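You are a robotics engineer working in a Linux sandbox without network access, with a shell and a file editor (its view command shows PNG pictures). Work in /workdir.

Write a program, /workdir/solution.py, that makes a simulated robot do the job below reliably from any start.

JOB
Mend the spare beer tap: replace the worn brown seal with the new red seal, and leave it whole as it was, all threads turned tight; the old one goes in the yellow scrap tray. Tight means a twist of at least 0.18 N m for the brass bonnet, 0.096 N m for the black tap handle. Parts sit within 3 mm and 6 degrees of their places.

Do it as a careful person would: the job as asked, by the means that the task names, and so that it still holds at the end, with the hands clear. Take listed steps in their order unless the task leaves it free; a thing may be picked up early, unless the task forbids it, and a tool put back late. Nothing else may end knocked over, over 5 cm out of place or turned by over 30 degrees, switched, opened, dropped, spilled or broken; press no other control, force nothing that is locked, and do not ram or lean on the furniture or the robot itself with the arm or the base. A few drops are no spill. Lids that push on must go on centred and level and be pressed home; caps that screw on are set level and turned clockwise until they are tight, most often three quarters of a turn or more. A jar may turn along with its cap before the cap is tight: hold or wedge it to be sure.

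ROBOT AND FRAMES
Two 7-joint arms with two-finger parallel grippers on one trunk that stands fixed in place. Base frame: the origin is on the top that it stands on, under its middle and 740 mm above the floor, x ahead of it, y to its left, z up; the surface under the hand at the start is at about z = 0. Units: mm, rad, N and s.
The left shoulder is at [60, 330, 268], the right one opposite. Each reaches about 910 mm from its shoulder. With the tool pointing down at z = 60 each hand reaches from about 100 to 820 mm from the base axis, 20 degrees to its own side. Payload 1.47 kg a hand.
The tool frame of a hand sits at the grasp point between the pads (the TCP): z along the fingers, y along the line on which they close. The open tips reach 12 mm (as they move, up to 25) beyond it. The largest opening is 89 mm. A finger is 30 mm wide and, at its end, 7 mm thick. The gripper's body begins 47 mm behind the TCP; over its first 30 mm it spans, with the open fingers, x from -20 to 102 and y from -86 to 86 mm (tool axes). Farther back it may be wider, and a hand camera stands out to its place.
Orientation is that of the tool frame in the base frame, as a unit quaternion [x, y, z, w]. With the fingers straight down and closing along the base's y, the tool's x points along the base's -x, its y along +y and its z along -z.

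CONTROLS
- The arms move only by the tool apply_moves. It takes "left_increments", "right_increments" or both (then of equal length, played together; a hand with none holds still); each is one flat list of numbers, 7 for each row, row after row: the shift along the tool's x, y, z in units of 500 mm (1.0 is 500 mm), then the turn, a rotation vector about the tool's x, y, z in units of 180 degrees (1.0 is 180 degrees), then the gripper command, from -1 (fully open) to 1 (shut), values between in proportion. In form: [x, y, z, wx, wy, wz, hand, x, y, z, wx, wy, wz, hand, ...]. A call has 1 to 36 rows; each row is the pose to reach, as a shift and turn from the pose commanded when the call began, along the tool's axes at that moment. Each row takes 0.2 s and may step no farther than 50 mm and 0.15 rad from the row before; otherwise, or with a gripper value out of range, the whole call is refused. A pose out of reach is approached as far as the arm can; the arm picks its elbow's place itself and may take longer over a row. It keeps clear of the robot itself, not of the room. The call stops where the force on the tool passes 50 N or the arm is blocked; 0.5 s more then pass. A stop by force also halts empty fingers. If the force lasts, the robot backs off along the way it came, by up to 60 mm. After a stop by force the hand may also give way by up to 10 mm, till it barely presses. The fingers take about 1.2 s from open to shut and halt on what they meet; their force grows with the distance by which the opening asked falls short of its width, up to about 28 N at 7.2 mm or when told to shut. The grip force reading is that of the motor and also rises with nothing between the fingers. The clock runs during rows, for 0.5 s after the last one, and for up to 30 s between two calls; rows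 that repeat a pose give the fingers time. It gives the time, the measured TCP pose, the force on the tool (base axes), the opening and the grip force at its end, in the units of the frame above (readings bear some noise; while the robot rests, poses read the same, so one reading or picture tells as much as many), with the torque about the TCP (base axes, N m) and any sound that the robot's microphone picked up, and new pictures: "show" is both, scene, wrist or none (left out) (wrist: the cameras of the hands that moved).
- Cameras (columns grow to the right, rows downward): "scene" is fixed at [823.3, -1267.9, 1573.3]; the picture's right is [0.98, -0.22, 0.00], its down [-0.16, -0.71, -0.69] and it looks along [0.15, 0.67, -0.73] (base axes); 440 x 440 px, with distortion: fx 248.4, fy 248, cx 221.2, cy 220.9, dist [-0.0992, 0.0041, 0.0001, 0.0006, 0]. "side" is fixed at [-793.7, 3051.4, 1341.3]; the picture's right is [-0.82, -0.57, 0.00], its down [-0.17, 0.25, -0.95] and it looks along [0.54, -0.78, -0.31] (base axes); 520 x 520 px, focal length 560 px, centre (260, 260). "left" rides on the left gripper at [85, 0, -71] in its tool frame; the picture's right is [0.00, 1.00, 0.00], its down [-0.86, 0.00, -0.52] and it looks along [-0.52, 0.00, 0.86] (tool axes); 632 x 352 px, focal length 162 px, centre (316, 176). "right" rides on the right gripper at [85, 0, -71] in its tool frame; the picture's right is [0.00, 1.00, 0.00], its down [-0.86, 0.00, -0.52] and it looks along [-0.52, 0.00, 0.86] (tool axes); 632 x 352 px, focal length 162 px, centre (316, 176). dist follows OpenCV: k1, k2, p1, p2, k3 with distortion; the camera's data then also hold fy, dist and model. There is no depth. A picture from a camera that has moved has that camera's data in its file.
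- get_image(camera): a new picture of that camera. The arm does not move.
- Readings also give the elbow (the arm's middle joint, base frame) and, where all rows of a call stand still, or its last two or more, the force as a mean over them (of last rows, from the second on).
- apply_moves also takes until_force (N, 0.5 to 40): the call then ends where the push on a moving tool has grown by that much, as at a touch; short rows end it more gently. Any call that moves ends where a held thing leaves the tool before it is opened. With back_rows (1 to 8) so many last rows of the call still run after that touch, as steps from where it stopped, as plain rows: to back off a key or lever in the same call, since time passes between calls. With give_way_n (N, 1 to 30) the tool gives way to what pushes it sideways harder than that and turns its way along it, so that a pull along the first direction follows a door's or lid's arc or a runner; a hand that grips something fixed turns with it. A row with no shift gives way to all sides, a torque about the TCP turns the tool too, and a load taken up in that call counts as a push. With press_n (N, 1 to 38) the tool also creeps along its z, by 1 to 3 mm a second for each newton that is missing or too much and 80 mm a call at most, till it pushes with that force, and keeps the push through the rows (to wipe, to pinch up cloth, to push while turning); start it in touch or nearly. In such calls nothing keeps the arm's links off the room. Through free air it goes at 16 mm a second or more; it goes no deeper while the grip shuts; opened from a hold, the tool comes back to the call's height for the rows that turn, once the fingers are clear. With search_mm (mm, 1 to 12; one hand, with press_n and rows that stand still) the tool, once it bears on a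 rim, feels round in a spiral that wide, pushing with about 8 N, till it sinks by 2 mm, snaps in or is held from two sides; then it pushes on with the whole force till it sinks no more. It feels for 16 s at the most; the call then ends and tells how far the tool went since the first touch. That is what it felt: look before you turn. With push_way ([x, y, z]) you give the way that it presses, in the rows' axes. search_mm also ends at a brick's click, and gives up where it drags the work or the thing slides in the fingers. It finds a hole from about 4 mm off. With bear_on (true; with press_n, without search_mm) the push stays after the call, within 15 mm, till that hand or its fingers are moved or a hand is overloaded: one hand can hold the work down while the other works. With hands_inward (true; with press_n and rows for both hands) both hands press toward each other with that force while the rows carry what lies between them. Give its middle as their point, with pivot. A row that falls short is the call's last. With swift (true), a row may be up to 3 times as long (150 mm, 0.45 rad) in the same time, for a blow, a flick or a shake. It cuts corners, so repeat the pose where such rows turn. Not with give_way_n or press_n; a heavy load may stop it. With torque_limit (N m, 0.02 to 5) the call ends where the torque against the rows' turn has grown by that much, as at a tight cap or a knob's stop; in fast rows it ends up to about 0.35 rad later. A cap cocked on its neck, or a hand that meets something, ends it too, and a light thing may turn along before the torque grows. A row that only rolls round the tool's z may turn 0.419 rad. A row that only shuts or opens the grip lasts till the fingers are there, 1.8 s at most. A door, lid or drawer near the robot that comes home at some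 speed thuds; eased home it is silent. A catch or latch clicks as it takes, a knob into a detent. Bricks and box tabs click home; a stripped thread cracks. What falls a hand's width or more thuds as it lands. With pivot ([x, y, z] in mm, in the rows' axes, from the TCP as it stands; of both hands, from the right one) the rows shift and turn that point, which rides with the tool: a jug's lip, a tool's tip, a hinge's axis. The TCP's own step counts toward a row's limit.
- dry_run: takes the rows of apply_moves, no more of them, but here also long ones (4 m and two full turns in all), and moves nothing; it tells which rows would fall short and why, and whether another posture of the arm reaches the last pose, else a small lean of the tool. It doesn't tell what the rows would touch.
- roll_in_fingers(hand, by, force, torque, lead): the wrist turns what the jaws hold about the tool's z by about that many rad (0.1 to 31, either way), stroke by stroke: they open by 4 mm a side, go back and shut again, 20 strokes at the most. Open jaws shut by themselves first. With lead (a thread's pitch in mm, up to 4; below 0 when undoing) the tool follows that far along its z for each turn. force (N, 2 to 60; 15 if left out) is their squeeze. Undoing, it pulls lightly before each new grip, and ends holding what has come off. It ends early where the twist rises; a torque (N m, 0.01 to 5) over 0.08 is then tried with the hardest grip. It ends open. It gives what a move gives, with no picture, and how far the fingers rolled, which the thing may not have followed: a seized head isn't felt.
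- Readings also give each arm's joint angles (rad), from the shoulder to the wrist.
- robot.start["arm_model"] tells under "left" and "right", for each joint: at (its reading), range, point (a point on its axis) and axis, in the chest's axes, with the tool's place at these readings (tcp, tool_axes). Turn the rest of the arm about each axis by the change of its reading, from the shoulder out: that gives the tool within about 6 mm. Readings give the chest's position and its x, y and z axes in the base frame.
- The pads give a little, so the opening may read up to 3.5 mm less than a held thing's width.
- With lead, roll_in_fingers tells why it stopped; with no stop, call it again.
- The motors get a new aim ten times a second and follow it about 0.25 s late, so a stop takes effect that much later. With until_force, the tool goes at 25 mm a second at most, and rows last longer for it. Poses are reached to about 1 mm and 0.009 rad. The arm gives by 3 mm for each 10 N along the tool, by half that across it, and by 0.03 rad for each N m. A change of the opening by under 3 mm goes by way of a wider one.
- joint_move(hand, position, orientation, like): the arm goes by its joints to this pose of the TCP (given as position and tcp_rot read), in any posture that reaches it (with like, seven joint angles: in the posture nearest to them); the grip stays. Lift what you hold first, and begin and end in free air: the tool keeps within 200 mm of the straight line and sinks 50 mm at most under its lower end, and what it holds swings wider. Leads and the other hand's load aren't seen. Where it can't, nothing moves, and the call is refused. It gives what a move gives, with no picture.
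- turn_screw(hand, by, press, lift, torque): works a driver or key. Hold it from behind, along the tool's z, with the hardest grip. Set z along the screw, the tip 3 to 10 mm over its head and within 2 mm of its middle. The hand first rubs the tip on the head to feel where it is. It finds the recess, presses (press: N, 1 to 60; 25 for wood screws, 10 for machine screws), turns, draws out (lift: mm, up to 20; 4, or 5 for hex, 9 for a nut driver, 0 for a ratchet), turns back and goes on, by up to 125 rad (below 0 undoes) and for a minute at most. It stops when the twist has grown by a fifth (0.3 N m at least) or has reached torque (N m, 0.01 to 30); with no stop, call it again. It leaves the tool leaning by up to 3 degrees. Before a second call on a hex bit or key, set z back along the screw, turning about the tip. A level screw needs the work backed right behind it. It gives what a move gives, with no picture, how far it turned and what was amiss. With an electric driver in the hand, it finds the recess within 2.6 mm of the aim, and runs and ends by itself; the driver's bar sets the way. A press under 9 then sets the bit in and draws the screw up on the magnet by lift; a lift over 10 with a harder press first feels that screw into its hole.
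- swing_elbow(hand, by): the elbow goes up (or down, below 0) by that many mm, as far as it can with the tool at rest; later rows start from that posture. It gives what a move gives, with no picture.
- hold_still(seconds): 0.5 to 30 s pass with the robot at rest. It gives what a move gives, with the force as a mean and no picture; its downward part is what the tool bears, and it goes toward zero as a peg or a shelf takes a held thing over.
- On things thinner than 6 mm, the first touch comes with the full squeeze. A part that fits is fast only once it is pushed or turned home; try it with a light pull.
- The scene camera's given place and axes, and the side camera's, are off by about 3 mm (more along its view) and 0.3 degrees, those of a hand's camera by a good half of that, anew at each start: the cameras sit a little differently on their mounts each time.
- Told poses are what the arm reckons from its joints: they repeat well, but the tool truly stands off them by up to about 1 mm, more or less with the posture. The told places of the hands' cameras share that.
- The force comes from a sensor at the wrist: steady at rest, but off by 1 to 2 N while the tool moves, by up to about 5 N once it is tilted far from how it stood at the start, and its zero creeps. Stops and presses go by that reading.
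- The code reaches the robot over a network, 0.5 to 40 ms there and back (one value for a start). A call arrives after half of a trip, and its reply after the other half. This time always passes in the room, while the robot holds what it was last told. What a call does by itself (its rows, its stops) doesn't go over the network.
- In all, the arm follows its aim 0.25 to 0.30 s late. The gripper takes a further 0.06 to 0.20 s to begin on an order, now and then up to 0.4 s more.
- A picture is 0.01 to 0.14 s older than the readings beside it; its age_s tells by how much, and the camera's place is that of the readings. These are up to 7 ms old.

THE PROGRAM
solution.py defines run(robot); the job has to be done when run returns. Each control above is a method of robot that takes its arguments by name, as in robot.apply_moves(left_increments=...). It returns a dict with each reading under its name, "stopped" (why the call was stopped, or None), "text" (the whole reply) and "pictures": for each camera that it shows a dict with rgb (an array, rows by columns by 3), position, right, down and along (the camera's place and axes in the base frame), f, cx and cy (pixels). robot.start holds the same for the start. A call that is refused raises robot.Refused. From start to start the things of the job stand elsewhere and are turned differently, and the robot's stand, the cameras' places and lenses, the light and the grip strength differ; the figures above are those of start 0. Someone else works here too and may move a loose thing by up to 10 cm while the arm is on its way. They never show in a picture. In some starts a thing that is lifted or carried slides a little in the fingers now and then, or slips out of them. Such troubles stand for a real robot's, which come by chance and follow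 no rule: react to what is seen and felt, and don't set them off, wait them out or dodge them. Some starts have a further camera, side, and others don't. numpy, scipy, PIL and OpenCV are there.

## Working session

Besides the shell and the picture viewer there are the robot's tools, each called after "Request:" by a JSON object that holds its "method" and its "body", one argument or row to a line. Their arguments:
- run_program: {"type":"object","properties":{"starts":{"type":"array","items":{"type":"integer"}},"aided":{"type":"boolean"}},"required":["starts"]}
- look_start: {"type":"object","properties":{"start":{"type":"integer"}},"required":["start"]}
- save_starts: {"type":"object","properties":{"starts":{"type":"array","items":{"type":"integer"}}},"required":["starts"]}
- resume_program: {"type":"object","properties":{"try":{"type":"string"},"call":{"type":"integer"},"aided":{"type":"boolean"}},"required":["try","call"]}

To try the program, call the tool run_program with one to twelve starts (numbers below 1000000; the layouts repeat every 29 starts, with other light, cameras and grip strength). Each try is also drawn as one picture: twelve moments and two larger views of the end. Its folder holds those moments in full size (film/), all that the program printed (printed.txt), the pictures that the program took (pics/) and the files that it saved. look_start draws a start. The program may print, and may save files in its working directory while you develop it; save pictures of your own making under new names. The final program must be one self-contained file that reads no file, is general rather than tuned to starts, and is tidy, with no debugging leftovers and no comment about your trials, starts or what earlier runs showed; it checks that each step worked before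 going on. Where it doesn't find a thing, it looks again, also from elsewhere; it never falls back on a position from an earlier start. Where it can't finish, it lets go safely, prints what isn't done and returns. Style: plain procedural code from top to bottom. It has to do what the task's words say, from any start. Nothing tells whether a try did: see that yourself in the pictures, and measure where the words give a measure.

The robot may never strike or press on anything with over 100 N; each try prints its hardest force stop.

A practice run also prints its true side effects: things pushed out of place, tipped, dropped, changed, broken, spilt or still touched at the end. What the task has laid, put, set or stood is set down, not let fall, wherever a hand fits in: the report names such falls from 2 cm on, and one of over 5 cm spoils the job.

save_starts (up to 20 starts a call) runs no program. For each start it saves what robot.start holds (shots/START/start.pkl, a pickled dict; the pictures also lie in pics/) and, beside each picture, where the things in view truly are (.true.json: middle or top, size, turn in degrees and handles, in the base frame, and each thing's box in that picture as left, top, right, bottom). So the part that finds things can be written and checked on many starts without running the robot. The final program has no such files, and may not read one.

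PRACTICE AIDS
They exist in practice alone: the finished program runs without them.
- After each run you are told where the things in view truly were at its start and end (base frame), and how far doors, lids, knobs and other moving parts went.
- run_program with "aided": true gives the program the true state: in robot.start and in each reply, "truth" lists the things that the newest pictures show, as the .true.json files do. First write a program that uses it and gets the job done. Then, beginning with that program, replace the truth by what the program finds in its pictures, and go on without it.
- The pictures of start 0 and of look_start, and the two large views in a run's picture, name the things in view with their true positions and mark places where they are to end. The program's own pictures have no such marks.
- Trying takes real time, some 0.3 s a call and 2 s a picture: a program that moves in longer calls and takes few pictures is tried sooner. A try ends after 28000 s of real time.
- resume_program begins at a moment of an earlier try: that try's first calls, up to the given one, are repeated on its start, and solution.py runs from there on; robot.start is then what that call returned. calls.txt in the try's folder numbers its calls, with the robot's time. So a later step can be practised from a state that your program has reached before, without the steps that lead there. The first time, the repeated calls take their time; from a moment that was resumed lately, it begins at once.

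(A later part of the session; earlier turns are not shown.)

```bash
cd /workdir; cat src/70_work* | head -420
```

```text
# ---------------------------------------------------------------- parts on the table

def hand_for(part):
    """The hand that is to bring a part from the table to where it belongs."""
    return nearer_hand(job.tray.middle) if part == "worn seal" else job.hand


def set_down(place, ground, least_room, leeway):
    """Put the carried part down on a bare place of the table or the tray. Returns whether that could be done.

    The part may come to bear by leeway higher than its sliding in the fingers accounts for.
    """
    hand, part = job.load.hand, job.load.part
    for position, rotation, pose in islice(ways_to_set_down(place, least_room), 3):
        over = position + (PARTS[part]["slide"] + 7) * UP
        if not approach(hand, over, rotation, 45):
            continue
        if ground_share(look(hand), place, (6, 12, 18, 24), ground) < 0.75:
            return False
        if move(hand, over, pace=5, rest=1, until_force=4):
            return False
        if not -6 < lower_load(position[2]) < PARTS[part]["slide"] + leeway:
            return False
        release(hand)
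        job.places[part] = pose
        move(hand, job.aims[hand][0] - 55 * rotation.apply(UP), pace=12, rest=1)
        return True
    return False


def check_standing(hand, part):
    """Make sure that a part which the hand has just let go of stands upright where it was put."""
    pose = spot_part([look(hand)], part)
    if pose is None or apart(waist_of(part, pose), waist_of(part, job.places[part])) > 25:
        job.missing.add(part)
        job.dropped.add(part)
        raise Setback(f"the {part} is not where it was put")
    job.places[part] = pose
    if pose.upward[2] < 0.5:
        raise Setback(f"the {part} does not stand upright yet")
    job.dropped.discard(part)


def stand_on_table():
    hand, part = job.load.hand, job.load.part
    for tried, spot in enumerate(islice(free_spots(part, {hand, hand_for(part)}), 16)):
        if set_down(spot, "table", AMPLE_ROOM, 3 + 2 * tried):
            return check_standing(hand, part)
    lower_load(0)
    release(hand)
    raise Unfinished(f"there is no free spot for the {part}")


def lay_in_tray():
    hand, part = job.load.hand, job.load.part
    if not set_down(job.tray.middle, "tray", SCANT_ROOM, 3):
        job.tray = search("scrap tray", spot_tray, job.tray.middle)
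        if not set_down(job.tray.middle, "tray", SCANT_ROOM, 3):
            raise Setback(f"the {hand} hand could not get into the scrap tray")
    check_standing(hand, part)


def missed(part, words):
    """Note that a hand has come for a part in vain, so that the part is looked for again."""
    job.misses.append((part, waist_of(part, job.places[part])))
    job.sightings.pop(part, None)
    job.missing.add(part)
    return Setback(words) if len(job.misses) < 14 else Unfinished(words)


def come_near(part):
    """Bring whichever hand has room for it, open, to a little short of a part on the table. Returns that hand."""
    hands = [hand_for(part), other(hand_for(part))]
    for hand, position, rotation in islice(ways_to_reach(part, hands, grips(part, job.places[part]), SCANT_ROOM), 12):
        withdraw(hand)
        set_jaws(hand, PARTS[part]["width"] + FINGER_ROOM)
        if approach(hand, position, rotation, 60):
            return hand
    raise missed(part, f"no hand could get at the {part}")


def pick_up(part):
    """Take a part from the table, looking at it twice more on the way down."""
    shape = PARTS[part]
    if part in job.missing:
        find_part(part)
    hand = come_near(part)
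    rotation = job.aims[hand][1]
    fingers = rotation.apply(UP)
    for _ in range(2):
        pose = spot_part([look(hand)], part)
        if pose is None:
            raise missed(part, f"the {part} is not to be seen where it was")
        last, job.places[part] = job.places[part], pose
        askew = abs(rotation.inv().apply(pose.upward)[1]) > 0.35 or pose.upward @ last.upward < 0.7
        if askew or apart(waist_of(part, pose), waist_of(part, last)) > 12:
            raise Setback(f"the {part} does not lie as it was last seen")
        position = grip_position(part, pose, rotation)
        plain = pose.upward[2] > 0.5 and fingers[2] < -0.99
        short = shape["height"] - shape["grip"] + FINGER_REACH + 6 if plain else 45
        if move(hand, position - short * fingers, pace=5, rest=1, until_force=4):
            raise missed(part, f"the hand met something on its way to the {part}")
    if move(hand, position, pace=2, rest=1, until_force=2.5):
        if np.linalg.norm(job.aims[hand][0] - position) > 0.6 * shape["slide"]:
            raise missed(part, f"the fingers met something beside the {part}")
        rise(hand, 0.8)
    if not shut_on(hand, part):
        raise missed(part, f"the fingers missed the {part}")
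    hold(hand, part, pose)
    if not draw_out(hand, position - 60 * fingers):
        move(hand, position, pace=5, until_force=3)
        release(hand)
        job.places[part] = pose
        raise missed(part, f"the {part} caught on something as it was lifted")


def check_tray():
    """Make sure that the worn seal lies in the scrap tray."""
    job.tray = search("scrap tray", spot_tray, job.tray.middle)
    find_part("worn seal")
    if tray_depth(job.places["worn seal"].foot) < 5:
        pick_up("worn seal")
        lay_in_tray()


# ---------------------------------------------------------------- parts on the tap

def go_over_tap(height, turn):
    """Bring the working hand down the stem's axis to a height, turned clockwise from the wrist's middle."""
    hand = job.hand
    if not travel(hand, at_height(job.axis, height), pointing(easy_yaw(hand, job.axis))):
        raise Unfinished("the tap is out of reach")
    if turn:
        move(hand, roll=turn, roll_pace=0.3)
    move_to_height(hand, height, pace=25, rest=1)


def side_on_turn():
    """The least turn from the wrist's middle at which the fingers stand to either side of the tap's body."""
    return wrapped(2 * (easy_yaw(job.hand, job.axis) - heading(job.to_column))) / 2


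def lower_round(part, height, turn=0.0):
    """Lower the open fingers round a part whose foot is at this height on the stem."""
    hand, shape = job.hand, PARTS[part]
    withdraw(hand)
    set_jaws(hand, shape["width"] + FINGER_ROOM)
    go_over_tap(height + shape["height"] + FINGER_REACH + 25, turn)
    if move_to_height(hand, height + shape["grip"], pace=4, rest=1, until_force=4):
        raise Setback(f"the fingers met something on their way round the {part}")


def grip_anew(part, roll, height=None):
    """Open, roll the wrist about the stem's axis and grip the part on the tap again, at this height if given.

    Returns the twist that the wrist read while the fingers were open.
    """
    hand = job.hand
    release(hand)
    position = at_height(job.axis, height or job.aims[hand][0][2])
    if np.linalg.norm(position - job.aims[hand][0]) > 0.05:
        move(hand, position)
    if roll:
        move(hand, roll=roll, roll_pace=0.4)
    zero = job.reading[hand + "_moment"][2]
    if not shut_on(hand, part):
        raise Setback(f"the fingers missed the {part}")
    return zero


def feel_axis():
    """Find the stem's axis by feel: gripping the screwed-on handle draws the hand to its middle."""
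    lower_round("handle", PARTS["handle"]["seat"])
    closings, offsets = [], []
    for roll in (0, np.pi / 2, -np.pi, np.pi / 2):
        grip_anew("handle", roll)
        position, rotation = measured(job.hand)
        closings.append(rotation.apply([0, 1, 0])[:2])
        offsets.append(closings[-1] @ position[:2])
        job.axis = job.axis + np.linalg.lstsq(closings, offsets - np.dot(closings, job.axis), rcond=0.1)[0]


def align_camera(hand):
    """Learn how the camera sits on a hand from six views of the screwed-on bonnet."""
    pose = Pose(at_height(job.axis, PARTS["bonnet"]["seat"]), UP)
    if not travel(hand, pose.foot, pointing(easy_yaw(hand, job.axis) + 2.1)):
        return
    set_jaws(hand, 60)
    equations, errors = [0.1 * np.eye(3, 5)], [np.zeros(3)]
    for height, roll in ((215, 0), (215, 2.1), (215, 2.1), (155, 0), (155, -2.1), (155, -2.1)):
        move_to_height(hand, height, roll=roll, pace=15, roll_pace=0.4, rest=1)
        view = look(hand)
        ray = pose.foot + 22 * UP - view.position
        seeming_shift = (np.outer(ray / ray[2], UP) - np.eye(3))[:2] @ view.tool[1].as_matrix()
        equations.append(np.c_[seeming_shift, np.eye(2)])
        errors.append(best_fit(edge_match, view, "bonnet", pose, 8, (0.5, 0.1))[1].foot[:2] - job.axis)
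    equations, errors = np.concatenate(equations), np.concatenate(errors)
    fit = optimize.least_squares(lambda guess: equations @ guess - errors, np.zeros(5), loss="soft_l1", f_scale=0.3)
    if np.median(np.abs(fit.fun)) > 0.6:
        raise Setback("the views of the bonnet do not agree")
    job.camera_shifts[hand] += fit.x[:3]


def align_cameras():
    align_camera(other(job.hand))
    align_camera(job.hand)


def comes_away():
    """Pull lightly at what the working hand grips. If it is fast, ease off again."""
    hand = job.hand
    before = tcp_height(hand)
    rise(hand, 3.0, pace=1.5, rest=1)
    if tcp_height(hand) - before > 1.6:
        return True
    rise(hand, -3.0)
    return False


def unscrew(part):
    lower_round(part, PARTS[part]["seat"])
    for stroke in range(9):
        grip_anew(part, STROKE if stroke else STROKE / 2)
        rise(job.hand, PITCH * STROKE / (2 * np.pi), roll=-STROKE)
        if comes_away():
            return
    raise Unfinished(f"the {part} does not come off")


def lift_off_stem(part):
    """Draw the gripped part up and off the stem."""
    hand, shape = job.hand, PARTS[part]
    hold(hand, part, Pose(job.aims[hand][0] - shape["grip"] * UP, UP))
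    job.on_tap.discard(part)
    if not draw_out(hand, at_height(job.aims[hand][0], STEM_TOP + shape["grip"] + 12)):
        release(hand)
        job.on_tap.add(part)
        raise Setback(f"the {part} sticks on the stem")


def take_off(part):
    """Take the topmost part off the tap."""
    if "twist" in PARTS[part]:
        unscrew(part)
    else:
        lower_round(part, PARTS[part]["seat"], side_on_turn())
        grip_anew(part, 0)
    lift_off_stem(part)


def regain_from_stem(part):
    """Feel whether a part that was lost over the tap has come down on the stem, and take it if so."""
    if part not in job.missing & job.dropped or apart(job.places[part].foot, job.axis) > 25:
        return False
    for height in PARTS[part]["perches"]:
        lower_round(part, height, side_on_turn())
        if shut_on(job.hand, part):
            lift_off_stem(part)
            return True
        release(job.hand)
    return False


def feel_slide():
    """How far the carried bonnet or handle has slid in the fingers, by touching its rim down on the stem's top."""
    hand, shape = job.hand, PARTS[job.load.part]
    start, rotation = job.aims[hand]
    move(hand, start + rotation.apply([0, shape["outline"][0][1] - 2, 0]))
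    slide = lower_load(STEM_TOP + shape["grip"])
    rise(hand, 2)
    return max(slide, 0)


def lower_onto_stem(height):
    """Lower the carried part over the stem till the TCP is at this height, feeling round where the part catches.

    A part that goes no lower anywhere may have slid in the fingers on its way down.
    """
    hand, part = job.hand, job.load.part
    start, rotation = job.aims[hand]
    slide = feel_slide() if "twist" in PARTS[part] else PARTS[part]["slide"]
    tries = [(nudge, slide) for nudge in (np.zeros(3), *1.2 * compass(4), *2.4 * compass(8))]
    for nudge, slide in tries + [(np.zeros(3), PARTS[part]["slide"])]:
        move(hand, at_height(start + rotation.apply(nudge), job.aims[hand][0][2] + 1.5))
        if -4 < lower_load(height) < slide + 2.2:
            return
    lift_off_stem(part)
    job.dropped.add(part)
    raise Setback(f"the {part} does not go down the stem")


def tighten(part, zero):
    """Turn a seated part on in small steps till the wrist, at rest, feels it bear twice the twist asked for."""
    hand, twist = job.hand, PARTS[part]["twist"]
    borne = [0.0]
    while len(borne) < 70 and sum(torque > 2 * twist for torque in borne) < 2:
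        move(hand, roll=0.04 if borne[-1] < 1.2 * twist else 0.01 if borne[-1] < 2 * twist else 0.0)
        borne.append(job.reading[hand + "_moment"][2] - zero)
    proven = sorted(borne)[-2]
    if proven < 1.2 * twist:
        raise Setback(f"the {part} does not get tight")
    print(f"The {part} is tight: it bore {proven:.2f} N m.")


def screw_on(part):
    """Screw the carried part home from the mouth of its thread."""
    hand, shape = job.hand, PARTS[part]
    turns = 0.0
    rise(hand, -1.2)
    for _ in range(8):
        position, rotation = job.aims[hand]
        pivot = rotation.inv().apply(at_height(job.axis, position[2]) - position)
        seated = rise(hand, -PITCH * STROKE / (2 * np.pi), roll=STROKE, pivot=pivot.tolist(),
                      torque_limit=0.85 * shape["twist"])
        stroke = rolled_since(rotation, hand)
        turns += stroke / (2 * np.pi)
        if job.load:
            rise(hand, 1.2)
            if comes_away():
                lift_off_stem(part)
                raise Setback(f"the {part}'s thread did not take")
            job.on_tap.add(part)
        zero = grip_anew(part, -stroke, shape["seat"] + shape["grip"] + max(THREAD_LENGTH - PITCH * turns, 0))
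        if seated and turns > THREAD_LENGTH / PITCH - 0.5:
            return tighten(part, zero)
    raise Setback(f"the {part} does not screw home")


def put_on():
    """Put the carried part on the tap."""
    hand, part = job.load.hand, job.load.part
    shape = PARTS[part]
    if hand != job.hand or job.load.upward[2] > -0.99:
        raise Setback(f"the {part} needs a better grip for the tap")
    threaded = "twist" in shape
    go_over_tap(STEM_TOP + shape["grip"] + shape["slide"] + 15, -STROKE / 2 if threaded else side_on_turn())
    move_to_height(hand, STEM_TOP + shape["grip"] + 8, pace=4, until_force=3)
    lower_onto_stem(shape["seat"] + shape["grip"] + THREAD_LENGTH * threaded)
    if threaded:
        screw_on(part)
    release(hand)
    job.on_tap.add(part)
    rise(hand, 45, pace=12)


# ---------------------------------------------------------------- the job

def carry(part, deliver):
    """Get a part from wherever it is and deliver it."""
    if part in job.on_tap:
        take_off(part)
    elif not regain_from_stem(part):
        pick_up(part)
    deliver()


def free_hands():
    """Stand a carried part on the table, let go of anything else and draw both hands up."""
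    if job.load:
        stand_on_table()
    for hand in HANDS:
        release(hand)
        withdraw(hand)


def clear_hands():
    for hand in HANDS:
        stand_aside(hand)


def persist(step, *arguments):
    """Do a step, beginning it again with free hands after each setback."""
    for _ in range(40):
        try:
            free_hands()
            return step(*arguments)
        except (Setback, job.robot.Refused) as setback:
            print(f"Trying again: {setback}.")
            job.mishaps += job.aims.values()
    raise Unfinished("there were too many setbacks")


def begin(robot):
    job.robot, job.reading = robot, robot.start
    job.arms = {hand: {key: np.array(value) for key, value in robot.start["arm_model"][hand].items()}
                for hand in HANDS}
    job.chest = np.array(robot.start["chest position"], float)
    job.aims = {hand: measured(hand) for hand in HANDS}     # the poses last commanded
    job.grips = {hand: float(np.clip(1 - 2 * opening(hand) / FULL_OPENING, -1, 1)) for hand in HANDS}
    job.ways_out = {}           # where a hand that is down at the table came in
    job.aside = set()           # hands that stand out of the way
    job.load = None             # the part that is being carried
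    job.camera_shifts = {hand: np.zeros(3) for hand in HANDS}
    job.table_colours = {}
    job.heights = np.full((len(MAP_X), len(MAP_Y)), TALLEST)
    job.on_tap = {"worn seal", "washer", "bonnet", "handle"}
    job.places = {}             # the last known poses of the parts that lie about
    job.missing = set()         # parts that have to be looked for
    job.dropped = set()         # parts that may have toppled
    job.sightings = {}          # the views of each part since it last moved
    job.misses = []             # where a hand has come for a part in vain
    job.mishaps = []            # the hands' poses at each setback


def run(robot):
    begin(robot)
    steps = [
        ("find the tap, the scrap tray and the new seal", survey),
        ("feel for the tap's axis", feel_axis),
        ("take off the handle", carry, "handle", stand_on_table),
        ("align the hands' cameras", align_cameras),
        ("take off the bonnet", carry, "bonnet", stand_on_table),
        ("take off the washer", carry, "washer", stand_on_table),
        ("lay the worn seal in the scrap tray", carry, "worn seal", lay_in_tray),
        ("put on the new seal", carry, "new seal", put_on),
        ("put the washer back", carry, "washer", put_on),
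        ("screw the bonnet tight", carry, "bonnet", put_on),
        ("screw the handle tight", carry, "handle", put_on),
        ("check that the worn seal is in the scrap tray", check_tray),
    ]
```

```bash
cd /workdir; tail -12 src/70_work*; cat src/30_see* src/35_fit*
```

```text
    ]
    try:
        while steps:
            persist(*steps[0][1:])
            steps.pop(0)
        print("The tap is mended.")
    except Unfinished as reason:
        print(f"Stopped, because {reason}. Not done: {'; '.join(step[0] for step in steps)}.")
    try:
        persist(clear_hands)
    except Unfinished as reason:
        print(f"The hands are not clear, because {reason}.")
# ---------------------------------------------------------------- pictures

def project(view, points):
    """Column and row of base-frame points; far outside the picture for points behind the camera."""
    local = (np.asarray(points, float) - view.position) @ view.axes.T
    depth = local[..., 2:]
    return np.where(depth > 1, view.centre + view.focal * local[..., :2] / np.maximum(depth, 1), -1e4)


def on_plane(view, pixels, height):
    """Where the rays through these pixels meet a level plane."""
    flat = (np.asarray(pixels, float) - view.centre) / view.focal
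    rays = flat @ view.axes[:2] + view.axes[2]
    return view.position + rays * (height - view.position[2]) / np.minimum(rays[..., 2:], -1e-3)


def marked(mask, pixels):
    """The mask's value at these pixels; False outside the picture."""
    columns, rows = np.moveaxis(np.rint(pixels).astype(int), -1, 0)
    inside = (columns >= 0) & (columns < mask.shape[1]) & (rows >= 0) & (rows < mask.shape[0])
    return inside & mask[np.where(inside, rows, 0), np.where(inside, columns, 0)]


def gripper_boxes(width):
    """The gripper at this opening as boxes in the tool frame: fingers, knuckles and body."""
    half = width / 2
    reach = FINGER_REACH - 13 * (width / FULL_OPENING) ** 3
    boxes = []
    for side in (1, -1):
        boxes += [((-15, 15), (side * half, side * (half + 7)), (reach - 15, reach)),
                  ((-15, 15), (side * half, side * (half + 13)), (reach - 36, reach - 15)),
                  ((-17, 17), (side * half, side * (half + 27)), (reach - 52, reach - 36)),
                  ((-19, 19), (side * min(half, 20), side * (half + 42)), (-47, reach - 52))]
    return boxes + [((-20, 20), (-half - 48, half + 48), (-77, -47)), ((-38, 38), (-66, 66), (-150, -77))]


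def load_points():
    """Points round the carried part, in the tool frame."""
    load = job.load
    circle = Rotation.align_vectors([load.upward], [UP])[0].apply(compass(12))
    return np.concatenate([[load.foot], *(load.foot + height * load.upward + radius * circle
                                          for height, radius in PARTS[load.part]["outline"])])


def unhidden(view, hand):
    """Mask of the pixels that the hand's own gripper and its load leave free."""
    position, rotation = measured(hand)
    mask = np.ones(view.rgb.shape[:2], np.uint8)
    solids = [np.array(np.meshgrid(*box), float).reshape(3, -1).T for box in gripper_boxes(opening(hand))[:-1]]
    for corners in solids + ([load_points()] if job.load and job.load.hand == hand else []):
        pixels = project(view, position + rotation.apply(corners))
        cv2.fillConvexPoly(mask, cv2.convexHull(pixels.astype(np.int32)), 0)
    mask[int(project(view, position + rotation.apply([38, 0, -52]))[1]):] = 0
    return ndimage.binary_erosion(mask, iterations=2, border_value=1)


def make_view(hand, picture):
    """A hand camera's picture, with its colours reckoned against those of the table top.

    light is the log of the brightness; red and blue are those channels' logs over the green one's.
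    grain is the direction of the edges, as a vector at twice their angle.
    """
    view = SimpleNamespace(rgb=picture["rgb"], tool=measured(hand), masks={})
    view.axes = np.array([picture["right"], picture["down"], picture["along"]], float)
    view.position = np.array(picture["position"], float) + view.tool[1].apply(job.camera_shifts[hand])
    view.focal = np.array([picture["f"], picture.get("fy", picture["f"])])
    view.centre = np.array([picture["cx"], picture["cy"]]) - 0.5
    if picture.get("dist") is not None:
        lens = np.array([[view.focal[0], 0, view.centre[0]], [0, view.focal[1], view.centre[1]], [0, 0, 1]])
        view.rgb = cv2.undistort(view.rgb, lens, np.array(picture["dist"], float))
    view.free = unhidden(view, hand)

    view.tones = cv2.GaussianBlur(view.rgb.astype(np.float32), (0, 0), 0.6)
    logs = np.log(view.tones + 8)
    slopes = (cv2.Scharr(logs, -1, 1, 0) + 1j * cv2.Scharr(logs, -1, 0, 1)) / 32
    grain = -(slopes ** 2).sum(axis=2) / ((np.abs(slopes) ** 2).sum(axis=2) + 0.08 ** 2)
    view.grain = np.dstack([grain.real, grain.imag]).astype(np.float32)

    colours = np.dstack([logs[..., 1], logs[..., 0] - logs[..., 1], logs[..., 2] - logs[..., 1]])
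    grid = np.mgrid[100:460:6, -300:300:6, 0:1].reshape(3, -1).T + [0, view.position[1], 0]
    pixels = project(view, grid)
    columns, rows = np.rint(pixels[marked(view.free, pixels)]).astype(int).T
    samples = colours[rows, columns]
    if hand in job.table_colours:
        samples = samples[np.abs(samples - job.table_colours[hand])[:, 1:].max(axis=1) < 0.1]
    if len(samples) > 100:
        job.table_colours[hand] = np.median(samples, axis=0)
    table_colour = job.table_colours.get(hand, np.median(colours[view.free], axis=0))
    view.light, view.red, view.blue = np.moveaxis(colours - table_colour, -1, 0)
    return view


def look(hand):
    return make_view(hand, job.robot.get_image(camera=hand)["pictures"][hand])


def coloured_like(view, thing):
    """Mask of the pixels that have this thing's colour."""
    if thing in view.masks:
        return view.masks[thing]
    light, red, blue = view.light, view.red, view.blue
    if thing == "table":
        mask = (light > -0.75) & (red > -0.08) & (red < 0.07) & (np.abs(blue) < 0.14)
    elif thing == "tray":
        mask = (blue < -0.4) & (red < 0.06) & (red > -0.15)
    elif thing == "peg board":
        mask = (light > -0.9) & (red > 0.06) & (red < 0.22) & (np.abs(blue) < 0.14)
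    elif thing == "black":
        mask = (light < -0.7) & (red < 0.06) & (blue > -0.03)
    elif thing == "handle":
        mask = (light < -0.55 + np.maximum(blue, 0)) & (red < 0.09) & (blue > -0.14)
    elif thing == "bonnet":
        mask = (blue < -0.16) & (red > -0.15 * blue - 0.03) & (red < 0.45)
        glints_and_hollows = (light > 0.25) | (light < -0.9) & (red > 0.1)
        mask |= glints_and_hollows & ndimage.binary_dilation(ndimage.binary_opening(mask), iterations=3)
    elif thing == "washer":
        mask = (light > -0.55) & (blue - red > 0.27) & (red < -0.05)
    elif thing == "worn seal":
        mask = (light < -0.55) & (red > -0.05) & (red < 0.33) & (blue > -0.3)
        mask &= ndimage.binary_dilation(mask & (red > 0) & (blue + red > 0.11), iterations=4)
    else:
        mask = (red > 0.3) & (blue > -0.1)
    return view.masks.setdefault(thing, mask & view.free)


# ---------------------------------------------------------------- fitting a part's shape to a picture

def visible_edges(part, pose, eye, streaks=0):
    """The curves that a part shows to an eye.

    Its outline comes first, then so many streaks along its wall, then the rim of its nearer end and its holes.
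    """
    shape = PARTS[part]
    heights, radii = np.array(shape["outline"], float).T
    far_bore, bore = shape["bores"]
    if (eye - pose.foot) @ pose.upward < 0:
        pose = Pose(pose.foot + heights[-1] * pose.upward, -pose.upward)
        heights, radii, bore, far_bore = heights[-1] - heights[::-1], radii[::-1], far_bore, bore
    top = heights[-1]
    level = (eye - pose.foot) @ pose.upward
    toward = eye - pose.foot - level * pose.upward
    distance = np.linalg.norm(toward)
    slopes = np.diff(radii) / np.diff(heights)
    grazing = np.arccos(np.clip((radii[:-1] + slopes * (level - heights[:-1])) / distance, -1, 1))
    angles = np.r_[np.pi * (level < heights[0]), grazing.repeat(2), np.pi * (level > top)]
    outermost = (np.r_[angles[1:], 1] > 0) & (np.r_[0, 0, angles[1:-1]] < np.pi) | (level <= top)
    half = np.c_[heights.repeat(2), radii.repeat(2), angles][outermost]
    paths = [np.r_[half[::-1] * [1, 1, -1], half]]
    barrel = np.diff(heights).argmax()
    for angle in np.linspace(-0.6, 0.6, streaks) * grazing[barrel] if grazing[barrel] > 0.5 else []:
        paths.append(np.c_[heights[barrel:barrel + 2] + [1.5, -1.5], radii[barrel:barrel + 2], [angle] * 2])
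    if bore and level > top:
        paths += [np.array([(top, radii[-1], -grazing[-1]), (top, radii[-1], grazing[-1])]),
                  np.array([(top, bore, -np.pi), (top, bore, np.pi)])]
        offset = top * distance / level
        hidden = np.arccos(np.clip((bore ** 2 - far_bore ** 2 - offset ** 2) / (2 * far_bore * offset), -1, 1))
        if far_bore <= bore and hidden < np.pi:
            paths.append(np.array([(0, far_bore, hidden), (0, far_bore, 2 * np.pi - hidden)]))
    frame = np.array([toward / distance, np.cross(pose.upward, toward) / distance, pose.upward])
    curves = []
    for path in paths:
        steps = np.diff(path, axis=0)
        along = np.r_[0, np.cumsum(np.hypot(steps[:, 0], steps[:, 1]) + path[1:, 1] * np.abs(steps[:, 2]))]
        stations = np.linspace(0, along[-1], int(along[-1]) + 2)
        height, radius, angle = (np.interp(stations, along, values) for values in path.T)
        curves.append(pose.foot + np.c_[radius * np.cos(angle), radius * np.sin(angle), height] @ frame)
    return curves


def either_side(view, curves, shifts, gap):
    """For each shift of the curves, the pixels that lie so far inside and outside them, where they are in sight."""
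    points = np.concatenate(curves)
    normals = np.concatenate([np.gradient(project(view, curve), axis=0)[:, ::-1] * [1, -1] for curve in curves])
    normals /= np.linalg.norm(normals, axis=1, keepdims=True) + 1e-9
    shown = marked(view.free, project(view, points))
    pixels = project(view, points[shown] + shifts[:, None])
    return pixels + gap * normals[shown], pixels - gap * normals[shown]


def colour_match(view, part, pose, shifts):
    """For each shift of a part, the share of its outline that has the part's colour inside and another outside."""
    outline = visible_edges(part, pose, view.position)[0]
    depth = max((pose.foot - view.position) @ view.axes[2], 50)
    gap = max(0.1 * PARTS[part]["width"] * view.focal[0] / depth, 1.4)
    inside, outside = either_side(view, [outline], shifts, gap)
    mask = coloured_like(view, part)
    return (marked(mask, inside) & ~marked(mask, outside)).sum(axis=1) / max(inside.shape[1], 0.8 * len(outline))


def edge_match(view, part, pose, shifts):
    """For each shift of a part, how sharply the picture changes across the part's edges."""
    sides = either_side(view, visible_edges(part, pose, view.position), shifts, 0.7)
    if not sides[0].size:
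        return np.zeros(len(shifts))
    inside, outside = (cv2.remap(view.tones, pixels.astype(np.float32), None, cv2.INTER_CUBIC,
                                 borderMode=cv2.BORDER_REPLICATE) for pixels in sides)
    return np.sqrt(np.linalg.norm(inside - outside, axis=-1)).mean(axis=1)


def grain_match(view, part, pose, shifts):
    """For each shift of a part, the length in pixels over which its edges and streaks run with the picture's grain."""
    curves = visible_edges(part, pose, view.position, streaks=5)
    points = np.concatenate(curves)
    steps = np.concatenate([np.gradient(project(view, curve), axis=0) @ [1, 1j] for curve in curves])
    wanted = steps ** 2 / (np.abs(steps) + 1e-9) * marked(view.free, project(view, points))
    wanted[len(curves[0]):] *= 0.4
    grain = cv2.remap(view.grain, project(view, points + shifts[:, None]).astype(np.float32), None, cv2.INTER_LINEAR)
    return grain[..., 0] @ wanted.real + grain[..., 1] @ wanted.imag


def best_fit(match, view, part, pose, span, steps):
    """Slide a part about on its level, within span and in ever finer steps. Returns the best match and its pose."""
    for step in steps:
        ticks = np.arange(-span, span + step / 2, step)
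        shifts = np.array(np.meshgrid(ticks, ticks, [0.0])).reshape(3, -1).T
        scores = match(view, part, pose, shifts)
        pose, span = Pose(pose.foot + shifts[scores == scores.max()].mean(axis=0), pose.upward), step
    return scores.max(), pose
```

```bash
cd /workdir; cat src/40_map* src/50_find*
```

```text
# ---------------------------------------------------------------- room to move

def map_cells():
    return np.stack(np.meshgrid(MAP_X, MAP_Y, indexing="ij"), axis=-1)


def cell_of(points):
    return (np.clip(np.rint((points[..., 0] - MAP_X[0]) / CELL).astype(int), 0, len(MAP_X) - 1),
            np.clip(np.rint((points[..., 1] - MAP_Y[0]) / CELL).astype(int), 0, len(MAP_Y) - 1))


def add_to_map(view):
    """Lower the map of heights wherever this view sees past a point to the table or to something known to be low."""
    cells = map_cells()
    near = apart(cells, view.position) < 1.4 * view.position[2]
    for level in MAP_LEVELS[MAP_LEVELS < view.position[2] - 60]:
        lower = np.any([coloured_like(view, thing) for thing, top in LOW_THINGS.items() if top <= level], axis=0)
        open_cells = near & (job.heights > level)
        pixels = project(view, np.c_[cells[open_cells], np.full(open_cells.sum(), level)])
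        job.heights[open_cells] = np.where(marked(ndimage.median_filter(lower, 3), pixels), level, job.heights[open_cells])


def tray_depth(points):
    """How far points lie within the tray's rim, as seen from above; below 0 outside it."""
    across = np.abs((points[..., :2] - job.tray.middle[:2]) @ job.tray.axes.T)
    return (np.array(TRAY_SIZE[:2]) / 2 - across).min(axis=-1)


def plate_depth(points):
    """How far points lie within the edge of the tap's foot plate; below 0 outside it."""
    axes = np.array([job.to_column, job.to_column[::-1] * [-1, 1]])
    return 45 - np.abs((points[..., :2] - job.axis - 65 * job.to_column) @ axes.T).max(axis=-1)


def floor_under(place):
    return TRAY_FLOOR if tray_depth(place) > 0 else PLATE_TOP if plate_depth(place) > 0 else 0.0


def rods(skip):
    """The tap, the tray's walls and the loose parts, but for one, as rods: (one end, other end, radius)."""
    def point(back, height):
        return at_height(job.axis + back * job.to_column, height)

    found = [(point(65, 0), point(65, 100), 24), (point(38, 90), point(45, 90), 21),     # column and flange
             (point(45, 90), point(-20, 90), 13), (point(0, 97), point(0, 112), 18),    # body
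             (point(-25, 88), point(-42, 70), 8), (point(-42, 70), point(-47, 36), 7),  # spout
             (point(0, 112), point(0, STEM_TOP), 6)]
    if "handle" in job.on_tap:
        found.append((point(0, STEM_TOP), point(0, 226), 15))
    corners = job.tray.middle[:2] + np.array([(1, 1), (1, -1), (-1, -1), (-1, 1)]) * TRAY_SIZE[:2] / 2 @ job.tray.axes
    found += [(at_height(corners[side - 1], height), at_height(corners[side], height), 4)
              for side in range(4) for height in (8, 22)]
    for part, (foot, upward) in job.places.items():
        if part != skip:
            radius = PARTS[part]["width"] / 2 + (12 if part == "handle" else 2)
            found.append((foot - 4 * upward, foot + (PARTS[part]["height"] - 8) * upward, radius))
    return found


def room_finder(part):
    """A function that tells how much room there is round points, with this part left out."""
    cells = map_cells()
    ceiling = np.where(apart(cells, job.axis - 15 * job.to_column) < 45, MAP_LEVELS[1], TALLEST)
    ceiling[plate_depth(cells) > -13] = MAP_LEVELS[1]
    ceiling[tray_depth(cells) > -8] = 0
    heights = np.where(plate_depth(cells) > 0, MAP_LEVELS[1], np.minimum(job.heights, ceiling))
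    if part in job.places:
        heights[apart(cells, waist_of(part, job.places[part])) < PARTS[part]["width"] / 2 + 10] = 0
    distances = np.array([ndimage.distance_transform_edt(heights <= level) - ndimage.distance_transform_edt(heights > level)
                          for level in MAP_LEVELS])
    distances = CELL * (distances - np.sign(distances) / 2)
    obstacles = rods(part)

    def room(points):
        level = np.maximum(np.searchsorted(MAP_LEVELS, points[..., 2], "right") - 1, 0)
        least = np.where(points[..., 2] > TALLEST, 1e3, distances[(level, *cell_of(points))])
        for start, end, radius in obstacles:
            share = np.clip((points - start) @ (end - start) / ((end - start) @ (end - start)), 0, 1)
            nearest = start + share[..., None] * (end - start)
            least = np.minimum(least, np.linalg.norm(points - nearest, axis=-1) - radius)
        return least

    return room


def hand_points(width):
    """Points all through the gripper, the gap between its fingers, its camera and the wrist, in the tool frame."""
    boxes = gripper_boxes(width) + [((-15, 15), (-width / 2, width / 2), (-10, FINGER_REACH)),
                                    ((20, 70), (-42, 42), (-115, -47)), ((70, 104), (-42, 42), (-115, -66)),
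                                    ((-48, 48), (-48, 48), (-290, -150))]
    clouds = []
    for box in boxes:
        spacing = 7 if box[2][1] > -20 else 17
        ticks = [np.linspace(low, high, int(abs(high - low) / spacing) + 2) for low, high in box]
        clouds.append(np.array(np.meshgrid(*ticks)).reshape(3, -1).T)
    return np.concatenate(clouds)


def room_for_hand(room, cloud, position, rotation):
    """The least room round the hand at a pose and on its way there."""
    points, entry = rotation.apply(cloud), lead_in(position, rotation)
    return min(room(points + station).min() for station in [*np.linspace(position, entry, 4), entry + 40 * UP])


def waist_of(part, pose):
    return pose.foot + PARTS[part]["waist"] * pose.upward


def tip_drop(rotation):
    """How far the lowest corner of the finger tips lies under the TCP."""
    across, _, fingers = rotation.as_matrix().T
    return 15 * abs(across[2]) - FINGER_REACH * fingers[2]


def resting_pose(part, place, rest, direction):
    """The pose of a part that rests with its waist over a place, tilted toward a level direction."""
    tilt, height = rest
    upward = Rotation.from_euler("ZY", [heading(direction), tilt]).apply(UP)
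    return Pose(place + height * UP - PARTS[part]["waist"] * upward, upward)


def best_rest(part, upward):
    """The most upright rest into which a part with this axis in the tool frame can be put, and the lean for that."""
    shape = PARTS[part]
    standing = np.arctan2(-upward[0], -upward[2])
    choices = []
    for rest in shape["rests"]:
        exact = min(wrapped(standing + rest[0]), wrapped(standing - rest[0]), key=abs)
        lean = np.clip(np.clip(exact, *EASY_LEANS), exact - shape["settle"], exact + shape["settle"])
        choices.append((max(0, min(LEANS) - lean - 0.05, lean - max(LEANS) - 0.03), rest, lean))
    return min(choices)[1:]


def grip_position(part, pose, rotation):
    """Where the TCP must be to grip a part. A leaning hand takes a flat ring with the lower corner of its pads."""
    shape = PARTS[part]
    across, _, fingers = rotation.as_matrix().T
    waist, upright = waist_of(part, pose), pose.upward[2] > 0.5
    pinch = (FINGER_REACH - 4) * fingers
    if upright and shape["height"] < 10:
        pinch = pinch - 10 * np.sign(round(across[2], 1)) * across
    tips = floor_under(waist) + (shape["grip"] - FINGER_REACH if upright else TIP_CLEARANCE)
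    return at_height(waist - pinch, tips + tip_drop(rotation))


def grips(part, pose):
    """(rank, position, rotation) of the grips on a part. The rank begins with the tilt at which it can be put down."""
    for yaw in YAWS if abs(pose.upward[2]) > 0.5 else heading(pose.upward) + np.array([0, np.pi]):
        for lean in LEANS:
            rotation = pointing(yaw, lean)
            rest, next_lean = best_rest(part, rotation.inv().apply(pose.upward))
            yield (rest[0], round(max(abs(lean), abs(next_lean)), 2)), grip_position(part, pose, rotation), rotation


def mishaps_at(position, rotation):
    """How often something has gone wrong with a hand in about this pose."""
    return sum(apart(position, where) < 80 and (rotation * turn.inv()).magnitude() < 0.3 for where, turn in job.mishaps)


def ways_to_reach(part, hands, choices, least_room):
    """Those ranked poses for handling a part that have room and reach, as (hand, position, rotation), the best first."""
    room, cloud = room_finder(part), hand_points(PARTS[part]["width"] + FINGER_ROOM)
    if job.load:
        cloud = np.r_[cloud, load_points()]
    doubtful = []
    for _, group in groupby(sorted(choices, key=first), first):
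        ways = [(room_for_hand(room, cloud, position, rotation), position, rotation) for _, position, rotation in group]
        for hand in hands:
            easy = pointing(easy_yaw(hand, ways[0][1])).inv()
            for spare, position, rotation in sorted(ways, key=lambda way: 2 * (easy * way[2]).magnitude() - min(way[0], 25)):
                if spare > least_room and has_posture_for(hand, position, rotation):
                    if spare > AMPLE_ROOM and not mishaps_at(position, rotation):
                        yield hand, position, rotation
                    else:
                        doubtful.append(((mishaps_at(position, rotation), -spare), hand, position, rotation))
    for way in sorted(doubtful, key=first):
        yield way[1:]


def ways_to_set_down(place, least_room):
    """(position, rotation, pose of the part) for putting the carried part down, so that it can be righted if need be."""
    load = job.load
    rest, lean = best_rest(load.part, load.upward)
    choices = []
    for yaw in YAWS:
        rotation = pointing(yaw, lean)
        position = place + rest[1] * UP - rotation.apply(waist_of(load.part, load))
        choices.append((0, at_height(position, max(position[2], place[2] + tip_drop(rotation))), rotation))
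    for _, position, rotation in list(ways_to_reach(load.part, [load.hand], choices, least_room)):
        pose = resting_pose(load.part, place, rest, rotation.apply(load.upward))
        righting = (grip for grip in grips(load.part, pose) if grip[0][0] < rest[0])
        if rest[0] == 0 or any(ways_to_reach(load.part, HANDS, righting, 2 * AMPLE_ROOM)):
            yield position, rotation, pose


def free_spots(part, hands):
    """Bare places near the tap where these hands can stand a part, the best first."""
    room = room_finder(part)
    offsets = np.mgrid[-240:241:20, -300:301:20, 0:1].reshape(3, -1).T
    spots = at_height(job.axis, 0) + offsets
    merit = (np.minimum(room(spots + UP), 55) + 0.6 * np.minimum(room(spots + 80 * UP), 120)
             - 0.1 * apart(spots, job.axis) - 0.3 * np.maximum(220 - spots[:, 0], 0)
             - 0.4 * np.maximum(300 - apart(spots, shoulder(other(job.hand))), 0))
    if part == "handle":
        for place in [job.tray.middle, *(pose.foot for pose in job.places.values())]:
            merit += 0.5 * np.minimum(apart(spots, place), 170)
        for share in (0.2, 0.4, 0.6, 0.8):
            merit -= 4 * np.maximum(35 - room(at_height(job.axis, 200) + share * offsets), 0)
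    merit[(room(spots + UP) < 30) | (tray_depth(spots) > -30)] = -np.inf
    while merit.max() > -np.inf:
        spot = spots[merit.argmax()]
        merit[merit.argmax()] = -np.inf
        if all(has_posture_for(hand, spot + shift + RING["grip"] * UP, pointing(easy_yaw(hand, spot)))
               for hand in hands for shift in ([20, 20, 0], [20, -20, 0], [-20, 20, 0], [-20, -20, 0])):
            merit[apart(spots, spot) < 45] = -np.inf
            yield spot


# ---------------------------------------------------------------- finding things

def spot_tap(views, around, span, step):
    """The place where the views best show a slim black handle over a brass bonnet, and how well (up to 1)."""
    ticks = [np.arange(-reach, reach + step, step) for reach in span]
    places = np.array(np.meshgrid(*ticks, [0.0])).reshape(3, -1).T + at_height(around, 0)
    total, seen = np.zeros(len(places)), np.zeros(len(places))
    for view in views:
        black, brass = coloured_like(view, "black"), coloured_like(view, "bonnet")
        brass = ndimage.binary_closing(brass, iterations=2)
        toward = at_height(view.position, 0) - places
        toward /= np.linalg.norm(toward, axis=1, keepdims=True) + 1e-9
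        beside = np.cross(toward, UP)

        def share(mask, offsets):
            return np.mean([marked(mask, project(view, places + front * toward + side * beside + height * UP))
                            for front, side, height in offsets], axis=0)

        handle = [(0, side, height) for side in (-9, 0, 9) for height in (195, 210, 225)] + [(-7, 0, 230)]
        air = [(0, side, height) for side in (-22, 22) for height in (210, 228)] + [(-22, 0, 238)]
        bonnet = [(14, 0, 108), (14, 0, 118), (10, 10, 114), (10, -10, 114), (2, 14, 114), (2, -14, 114)]
        visible = share(view.free, handle + bonnet) > 0.9
        total += visible * (0.6 * share(black, handle) + 0.4 * share(brass, bonnet) - 0.4 * share(black, air))
        seen += visible
    score = total / np.maximum(seen, 2)
    return places[score >= score.max() - 0.03].mean(axis=0)[:2] if step < 2 else places[score.argmax(), :2], score.max()


def spot_column(views):
    """The direction from the tap's stem to its dark column."""
    ways = compass(180)
    tops = at_height(job.axis, 108) + 65 * ways[:, None] + 17 * ways[None, ::15]
    score = sum(marked(coloured_like(view, "black"), project(view, tops)).mean(axis=1) for view in views)
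    way = ways[score > 0.9 * score.max()].mean(axis=0)[:2]
    return way / np.linalg.norm(way)


def look_round(hand, place):
    """Views from high over a place, with the hand turned to several sides."""
    return [look(hand) for turn in (-2.3, -0.8, 0.8, 2.3)
            if travel(hand, at_height(place, 310), pointing(easy_yaw(hand, place) + turn))]


def lookouts(near):
    """(hand, place) from which to search the table, the nearest to this place first."""
    places = [np.array([x, y]) for x in (220.0, 400.0) for y in np.arange(-600.0, 601.0, 200.0)]
    return [(nearer_hand(place), place) for place in sorted(places, key=lambda place: apart(place, near))]


def strain(hand, place):
    """How far a place lies outside the ring in which a hand works with ease."""
    distance = apart(place, shoulder(hand))
    return max(0, 265 - distance, distance - 570) + 0.03 * abs(distance - 430)


def nearer_hand(place):
    return min(HANDS, key=lambda hand: strain(hand, place) + 6 * (hand in job.aside))


def find_tap():
    """Find the tap and map the table round it. Returns the views taken."""
    views = [make_view(hand, job.reading["pictures"][hand]) if hand in job.reading["pictures"] else look(hand)
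             for hand in HANDS]
    elsewhere = lookouts((measured("left")[0] + measured("right")[0]) / 2)
    while True:
        guess, score = spot_tap(views, (350, 0), (250, 750), 5)
        if score > 0.25:
            job.hand = nearer_hand(guess)
            close = look_round(job.hand, guess)
            views += close
            job.axis, score = spot_tap(close, guess, (45, 45), 1)
            if score > 0.6:
                break
        if not elsewhere:
            raise Unfinished("the tap was not found")
        views += look_round(*elsewhere.pop(0))
    job.to_column = spot_column(close)
    for view in views:
        add_to_map(view)
    return views[::-1]


def spot_tray(views):
    """The middle of the yellow tray's floor and the directions of its sides, if a view shows the whole tray."""
    found = [(16, None)]
    for view in views:
        mask = ndimage.binary_closing(ndimage.binary_opening(coloured_like(view, "tray")), iterations=2)
        in_sight = ndimage.binary_erosion(view.free, iterations=4)
        for outline in cv2.findContours(mask.astype(np.uint8), cv2.RETR_EXTERNAL, cv2.CHAIN_APPROX_NONE)[0]:
            rim = on_plane(view, outline[:, 0], TRAY_SIZE[2] - 4)[:, :2].astype(np.float32)
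            if cv2.contourArea(rim) > 0.55 * TRAY_SIZE[0] * TRAY_SIZE[1] and marked(in_sight, outline).all():
                middle, sides, angle = cv2.minAreaRect(rim)
                turn = Rotation.from_euler("z", angle + 90 * (sides[1] > sides[0]), degrees=True)
                tray = SimpleNamespace(middle=at_height(middle, TRAY_FLOOR), axes=turn.as_matrix()[:2, :2].T)
                found.append((np.abs(np.sort(sides)[::-1] - TRAY_SIZE[:2]).max(), tray))
    return min(found, key=first)[1]


def ground_share(view, place, radii, *grounds):
    """The share of circles round a place that is coloured like one of these grounds, of what is in sight."""
    pixels = project(view, np.concatenate([place + radius * compass(36) for radius in radii]))
    bare = np.any([marked(coloured_like(view, ground), pixels) for ground in grounds], axis=0)
    return (bare.sum() + 1) / (marked(view.free, pixels).sum() + 1)


def stances(view, part, pixel, room=None):
    """The poses in which a part may rest with its waist at a pixel: upright and, if it fell, in its other rests.

    With room, those are left out that lie in or behind something that was there before.
    """
    for tilt, height in PARTS[part]["rests"][:None if part in job.dropped else 1]:
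        floor = floor_under(on_plane(view, pixel, height))
        place = at_height(on_plane(view, pixel, floor + height), floor)
        sight = np.linspace(on_plane(view, pixel, floor + max(height, 10)), view.position, 80)
        if room is None or room(np.r_[sight, [place + 10 * UP]]).min() > 2:
            for direction in compass(48 if np.sin(tilt) > 0.5 else 1):
                yield resting_pose(part, place, (tilt, height), direction)


def patches(view, part):
    """The pixels over the table that lie amid a patch of a part's colour and roughly its width."""
    mask = ndimage.binary_fill_holes(coloured_like(view, part))
    inset = cv2.GaussianBlur(cv2.distanceTransform(mask.astype(np.uint8), cv2.DIST_L2, 5), (0, 0), 1)
    peaks = (inset > 1) & (inset == ndimage.maximum_filter(inset, 9))
    pixels = np.argwhere(peaks)[:, ::-1]
    places = on_plane(view, pixels, PARTS[part]["width"] / 2)
    sizes = 2 * inset[peaks] * ((places - view.position) @ view.axes[2]) / view.focal[0] / PARTS[part]["width"]
    return pixels[(sizes > 0.3) & (sizes < 2) & (places[:, 0] > 30) & (places[:, 0] < 680)
                  & (apart(places, view.position) < 1.4 * view.position[2])]


def spot_part(views, part):
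    """The pose in which the views best show a part on the table, or None. Its last known place is favoured."""
    last, room = waist_of(part, job.places[part]), room_finder(part)
    found = []
    for view in views:
        choices = [stances(view, part, pixel, None if part == "new seal" else room) for pixel in patches(view, part)]
        if part not in job.missing and marked(view.free, project(view, last)):
            choices.append(stances(view, part, project(view, last)))
        for poses in choices:
            fits = [best_fit(colour_match, view, part, pose, 12, (2, 0.7)) for pose in poses]
            if not fits:
                continue
            score, pose = max(fits, key=first)
            place = at_height(waist_of(part, pose), 0)
            ground = ground_share(view, place, (28, 40), "table", "tray")
            if score > PARTS[part]["likeness"] and ground > 0.2:
                merit = score + 0.2 * ground - 0.1 * np.log1p(apart(place, last) / 50) - 0.08 * misses_at(part, place)
                found.append((merit, view, place, [pose for share, pose in fits if share > score - 0.25]))
    if not found:
        return None
    _, view, place, poses = max(found, key=first)
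    job.sightings[part] = list(views) + (job.sightings.get(part, [])[:8] if apart(place, last) < 8 else [])
    pose = poses[0]
    if part in job.dropped:
        pose = best_fit(grain_match, view, part, max(poses, key=lambda pose: support(part, pose)), 7.5, (1.5, 0.5))[1]
    return best_fit(edge_match, view, part, pose, 3.5, (0.5, 0.1))[1]


def support(part, pose):
    """How well the views taken since a part last moved bear out this pose."""
    return sum(best_fit(grain_match, view, part, pose, 7.5, (1.5, 0.5))[0] for view in job.sightings[part])


def misses_at(part, place):
    """How often a hand has come to this place for a part in vain."""
    return sum(name == part and apart(where, place) < 25 for name, where in job.misses)


def search(name, spot, near, views=()):
    """Apply spot to the views, then to new ones from over a place and from elsewhere, till it finds the thing."""
    found = spot(views)
    for hand, place in [(job.hand, near), *lookouts(near)[:10]]:
        if found is None:
            found = spot(look_round(hand, place))
    if found is None:
        raise Unfinished(f"the {name} was not found")
    return found


def find_part(part, views=()):
    job.places[part] = search(part, lambda views: spot_part(views, part), job.places[part].foot, views)
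    job.missing.discard(part)


def survey():
    """Find the tap, the tray and the new seal, and choose the hand that reaches them best."""
    views = find_tap()
    job.tray = search("scrap tray", spot_tray, job.axis, views)
    job.places["new seal"] = Pose(at_height(job.axis, 0), UP)
    find_part("new seal", views)
    places = [job.axis] * 3 + [job.tray.middle, job.places["new seal"].foot]
    job.hand = min(HANDS, key=lambda hand: sum(strain(hand, place) for place in places))
```

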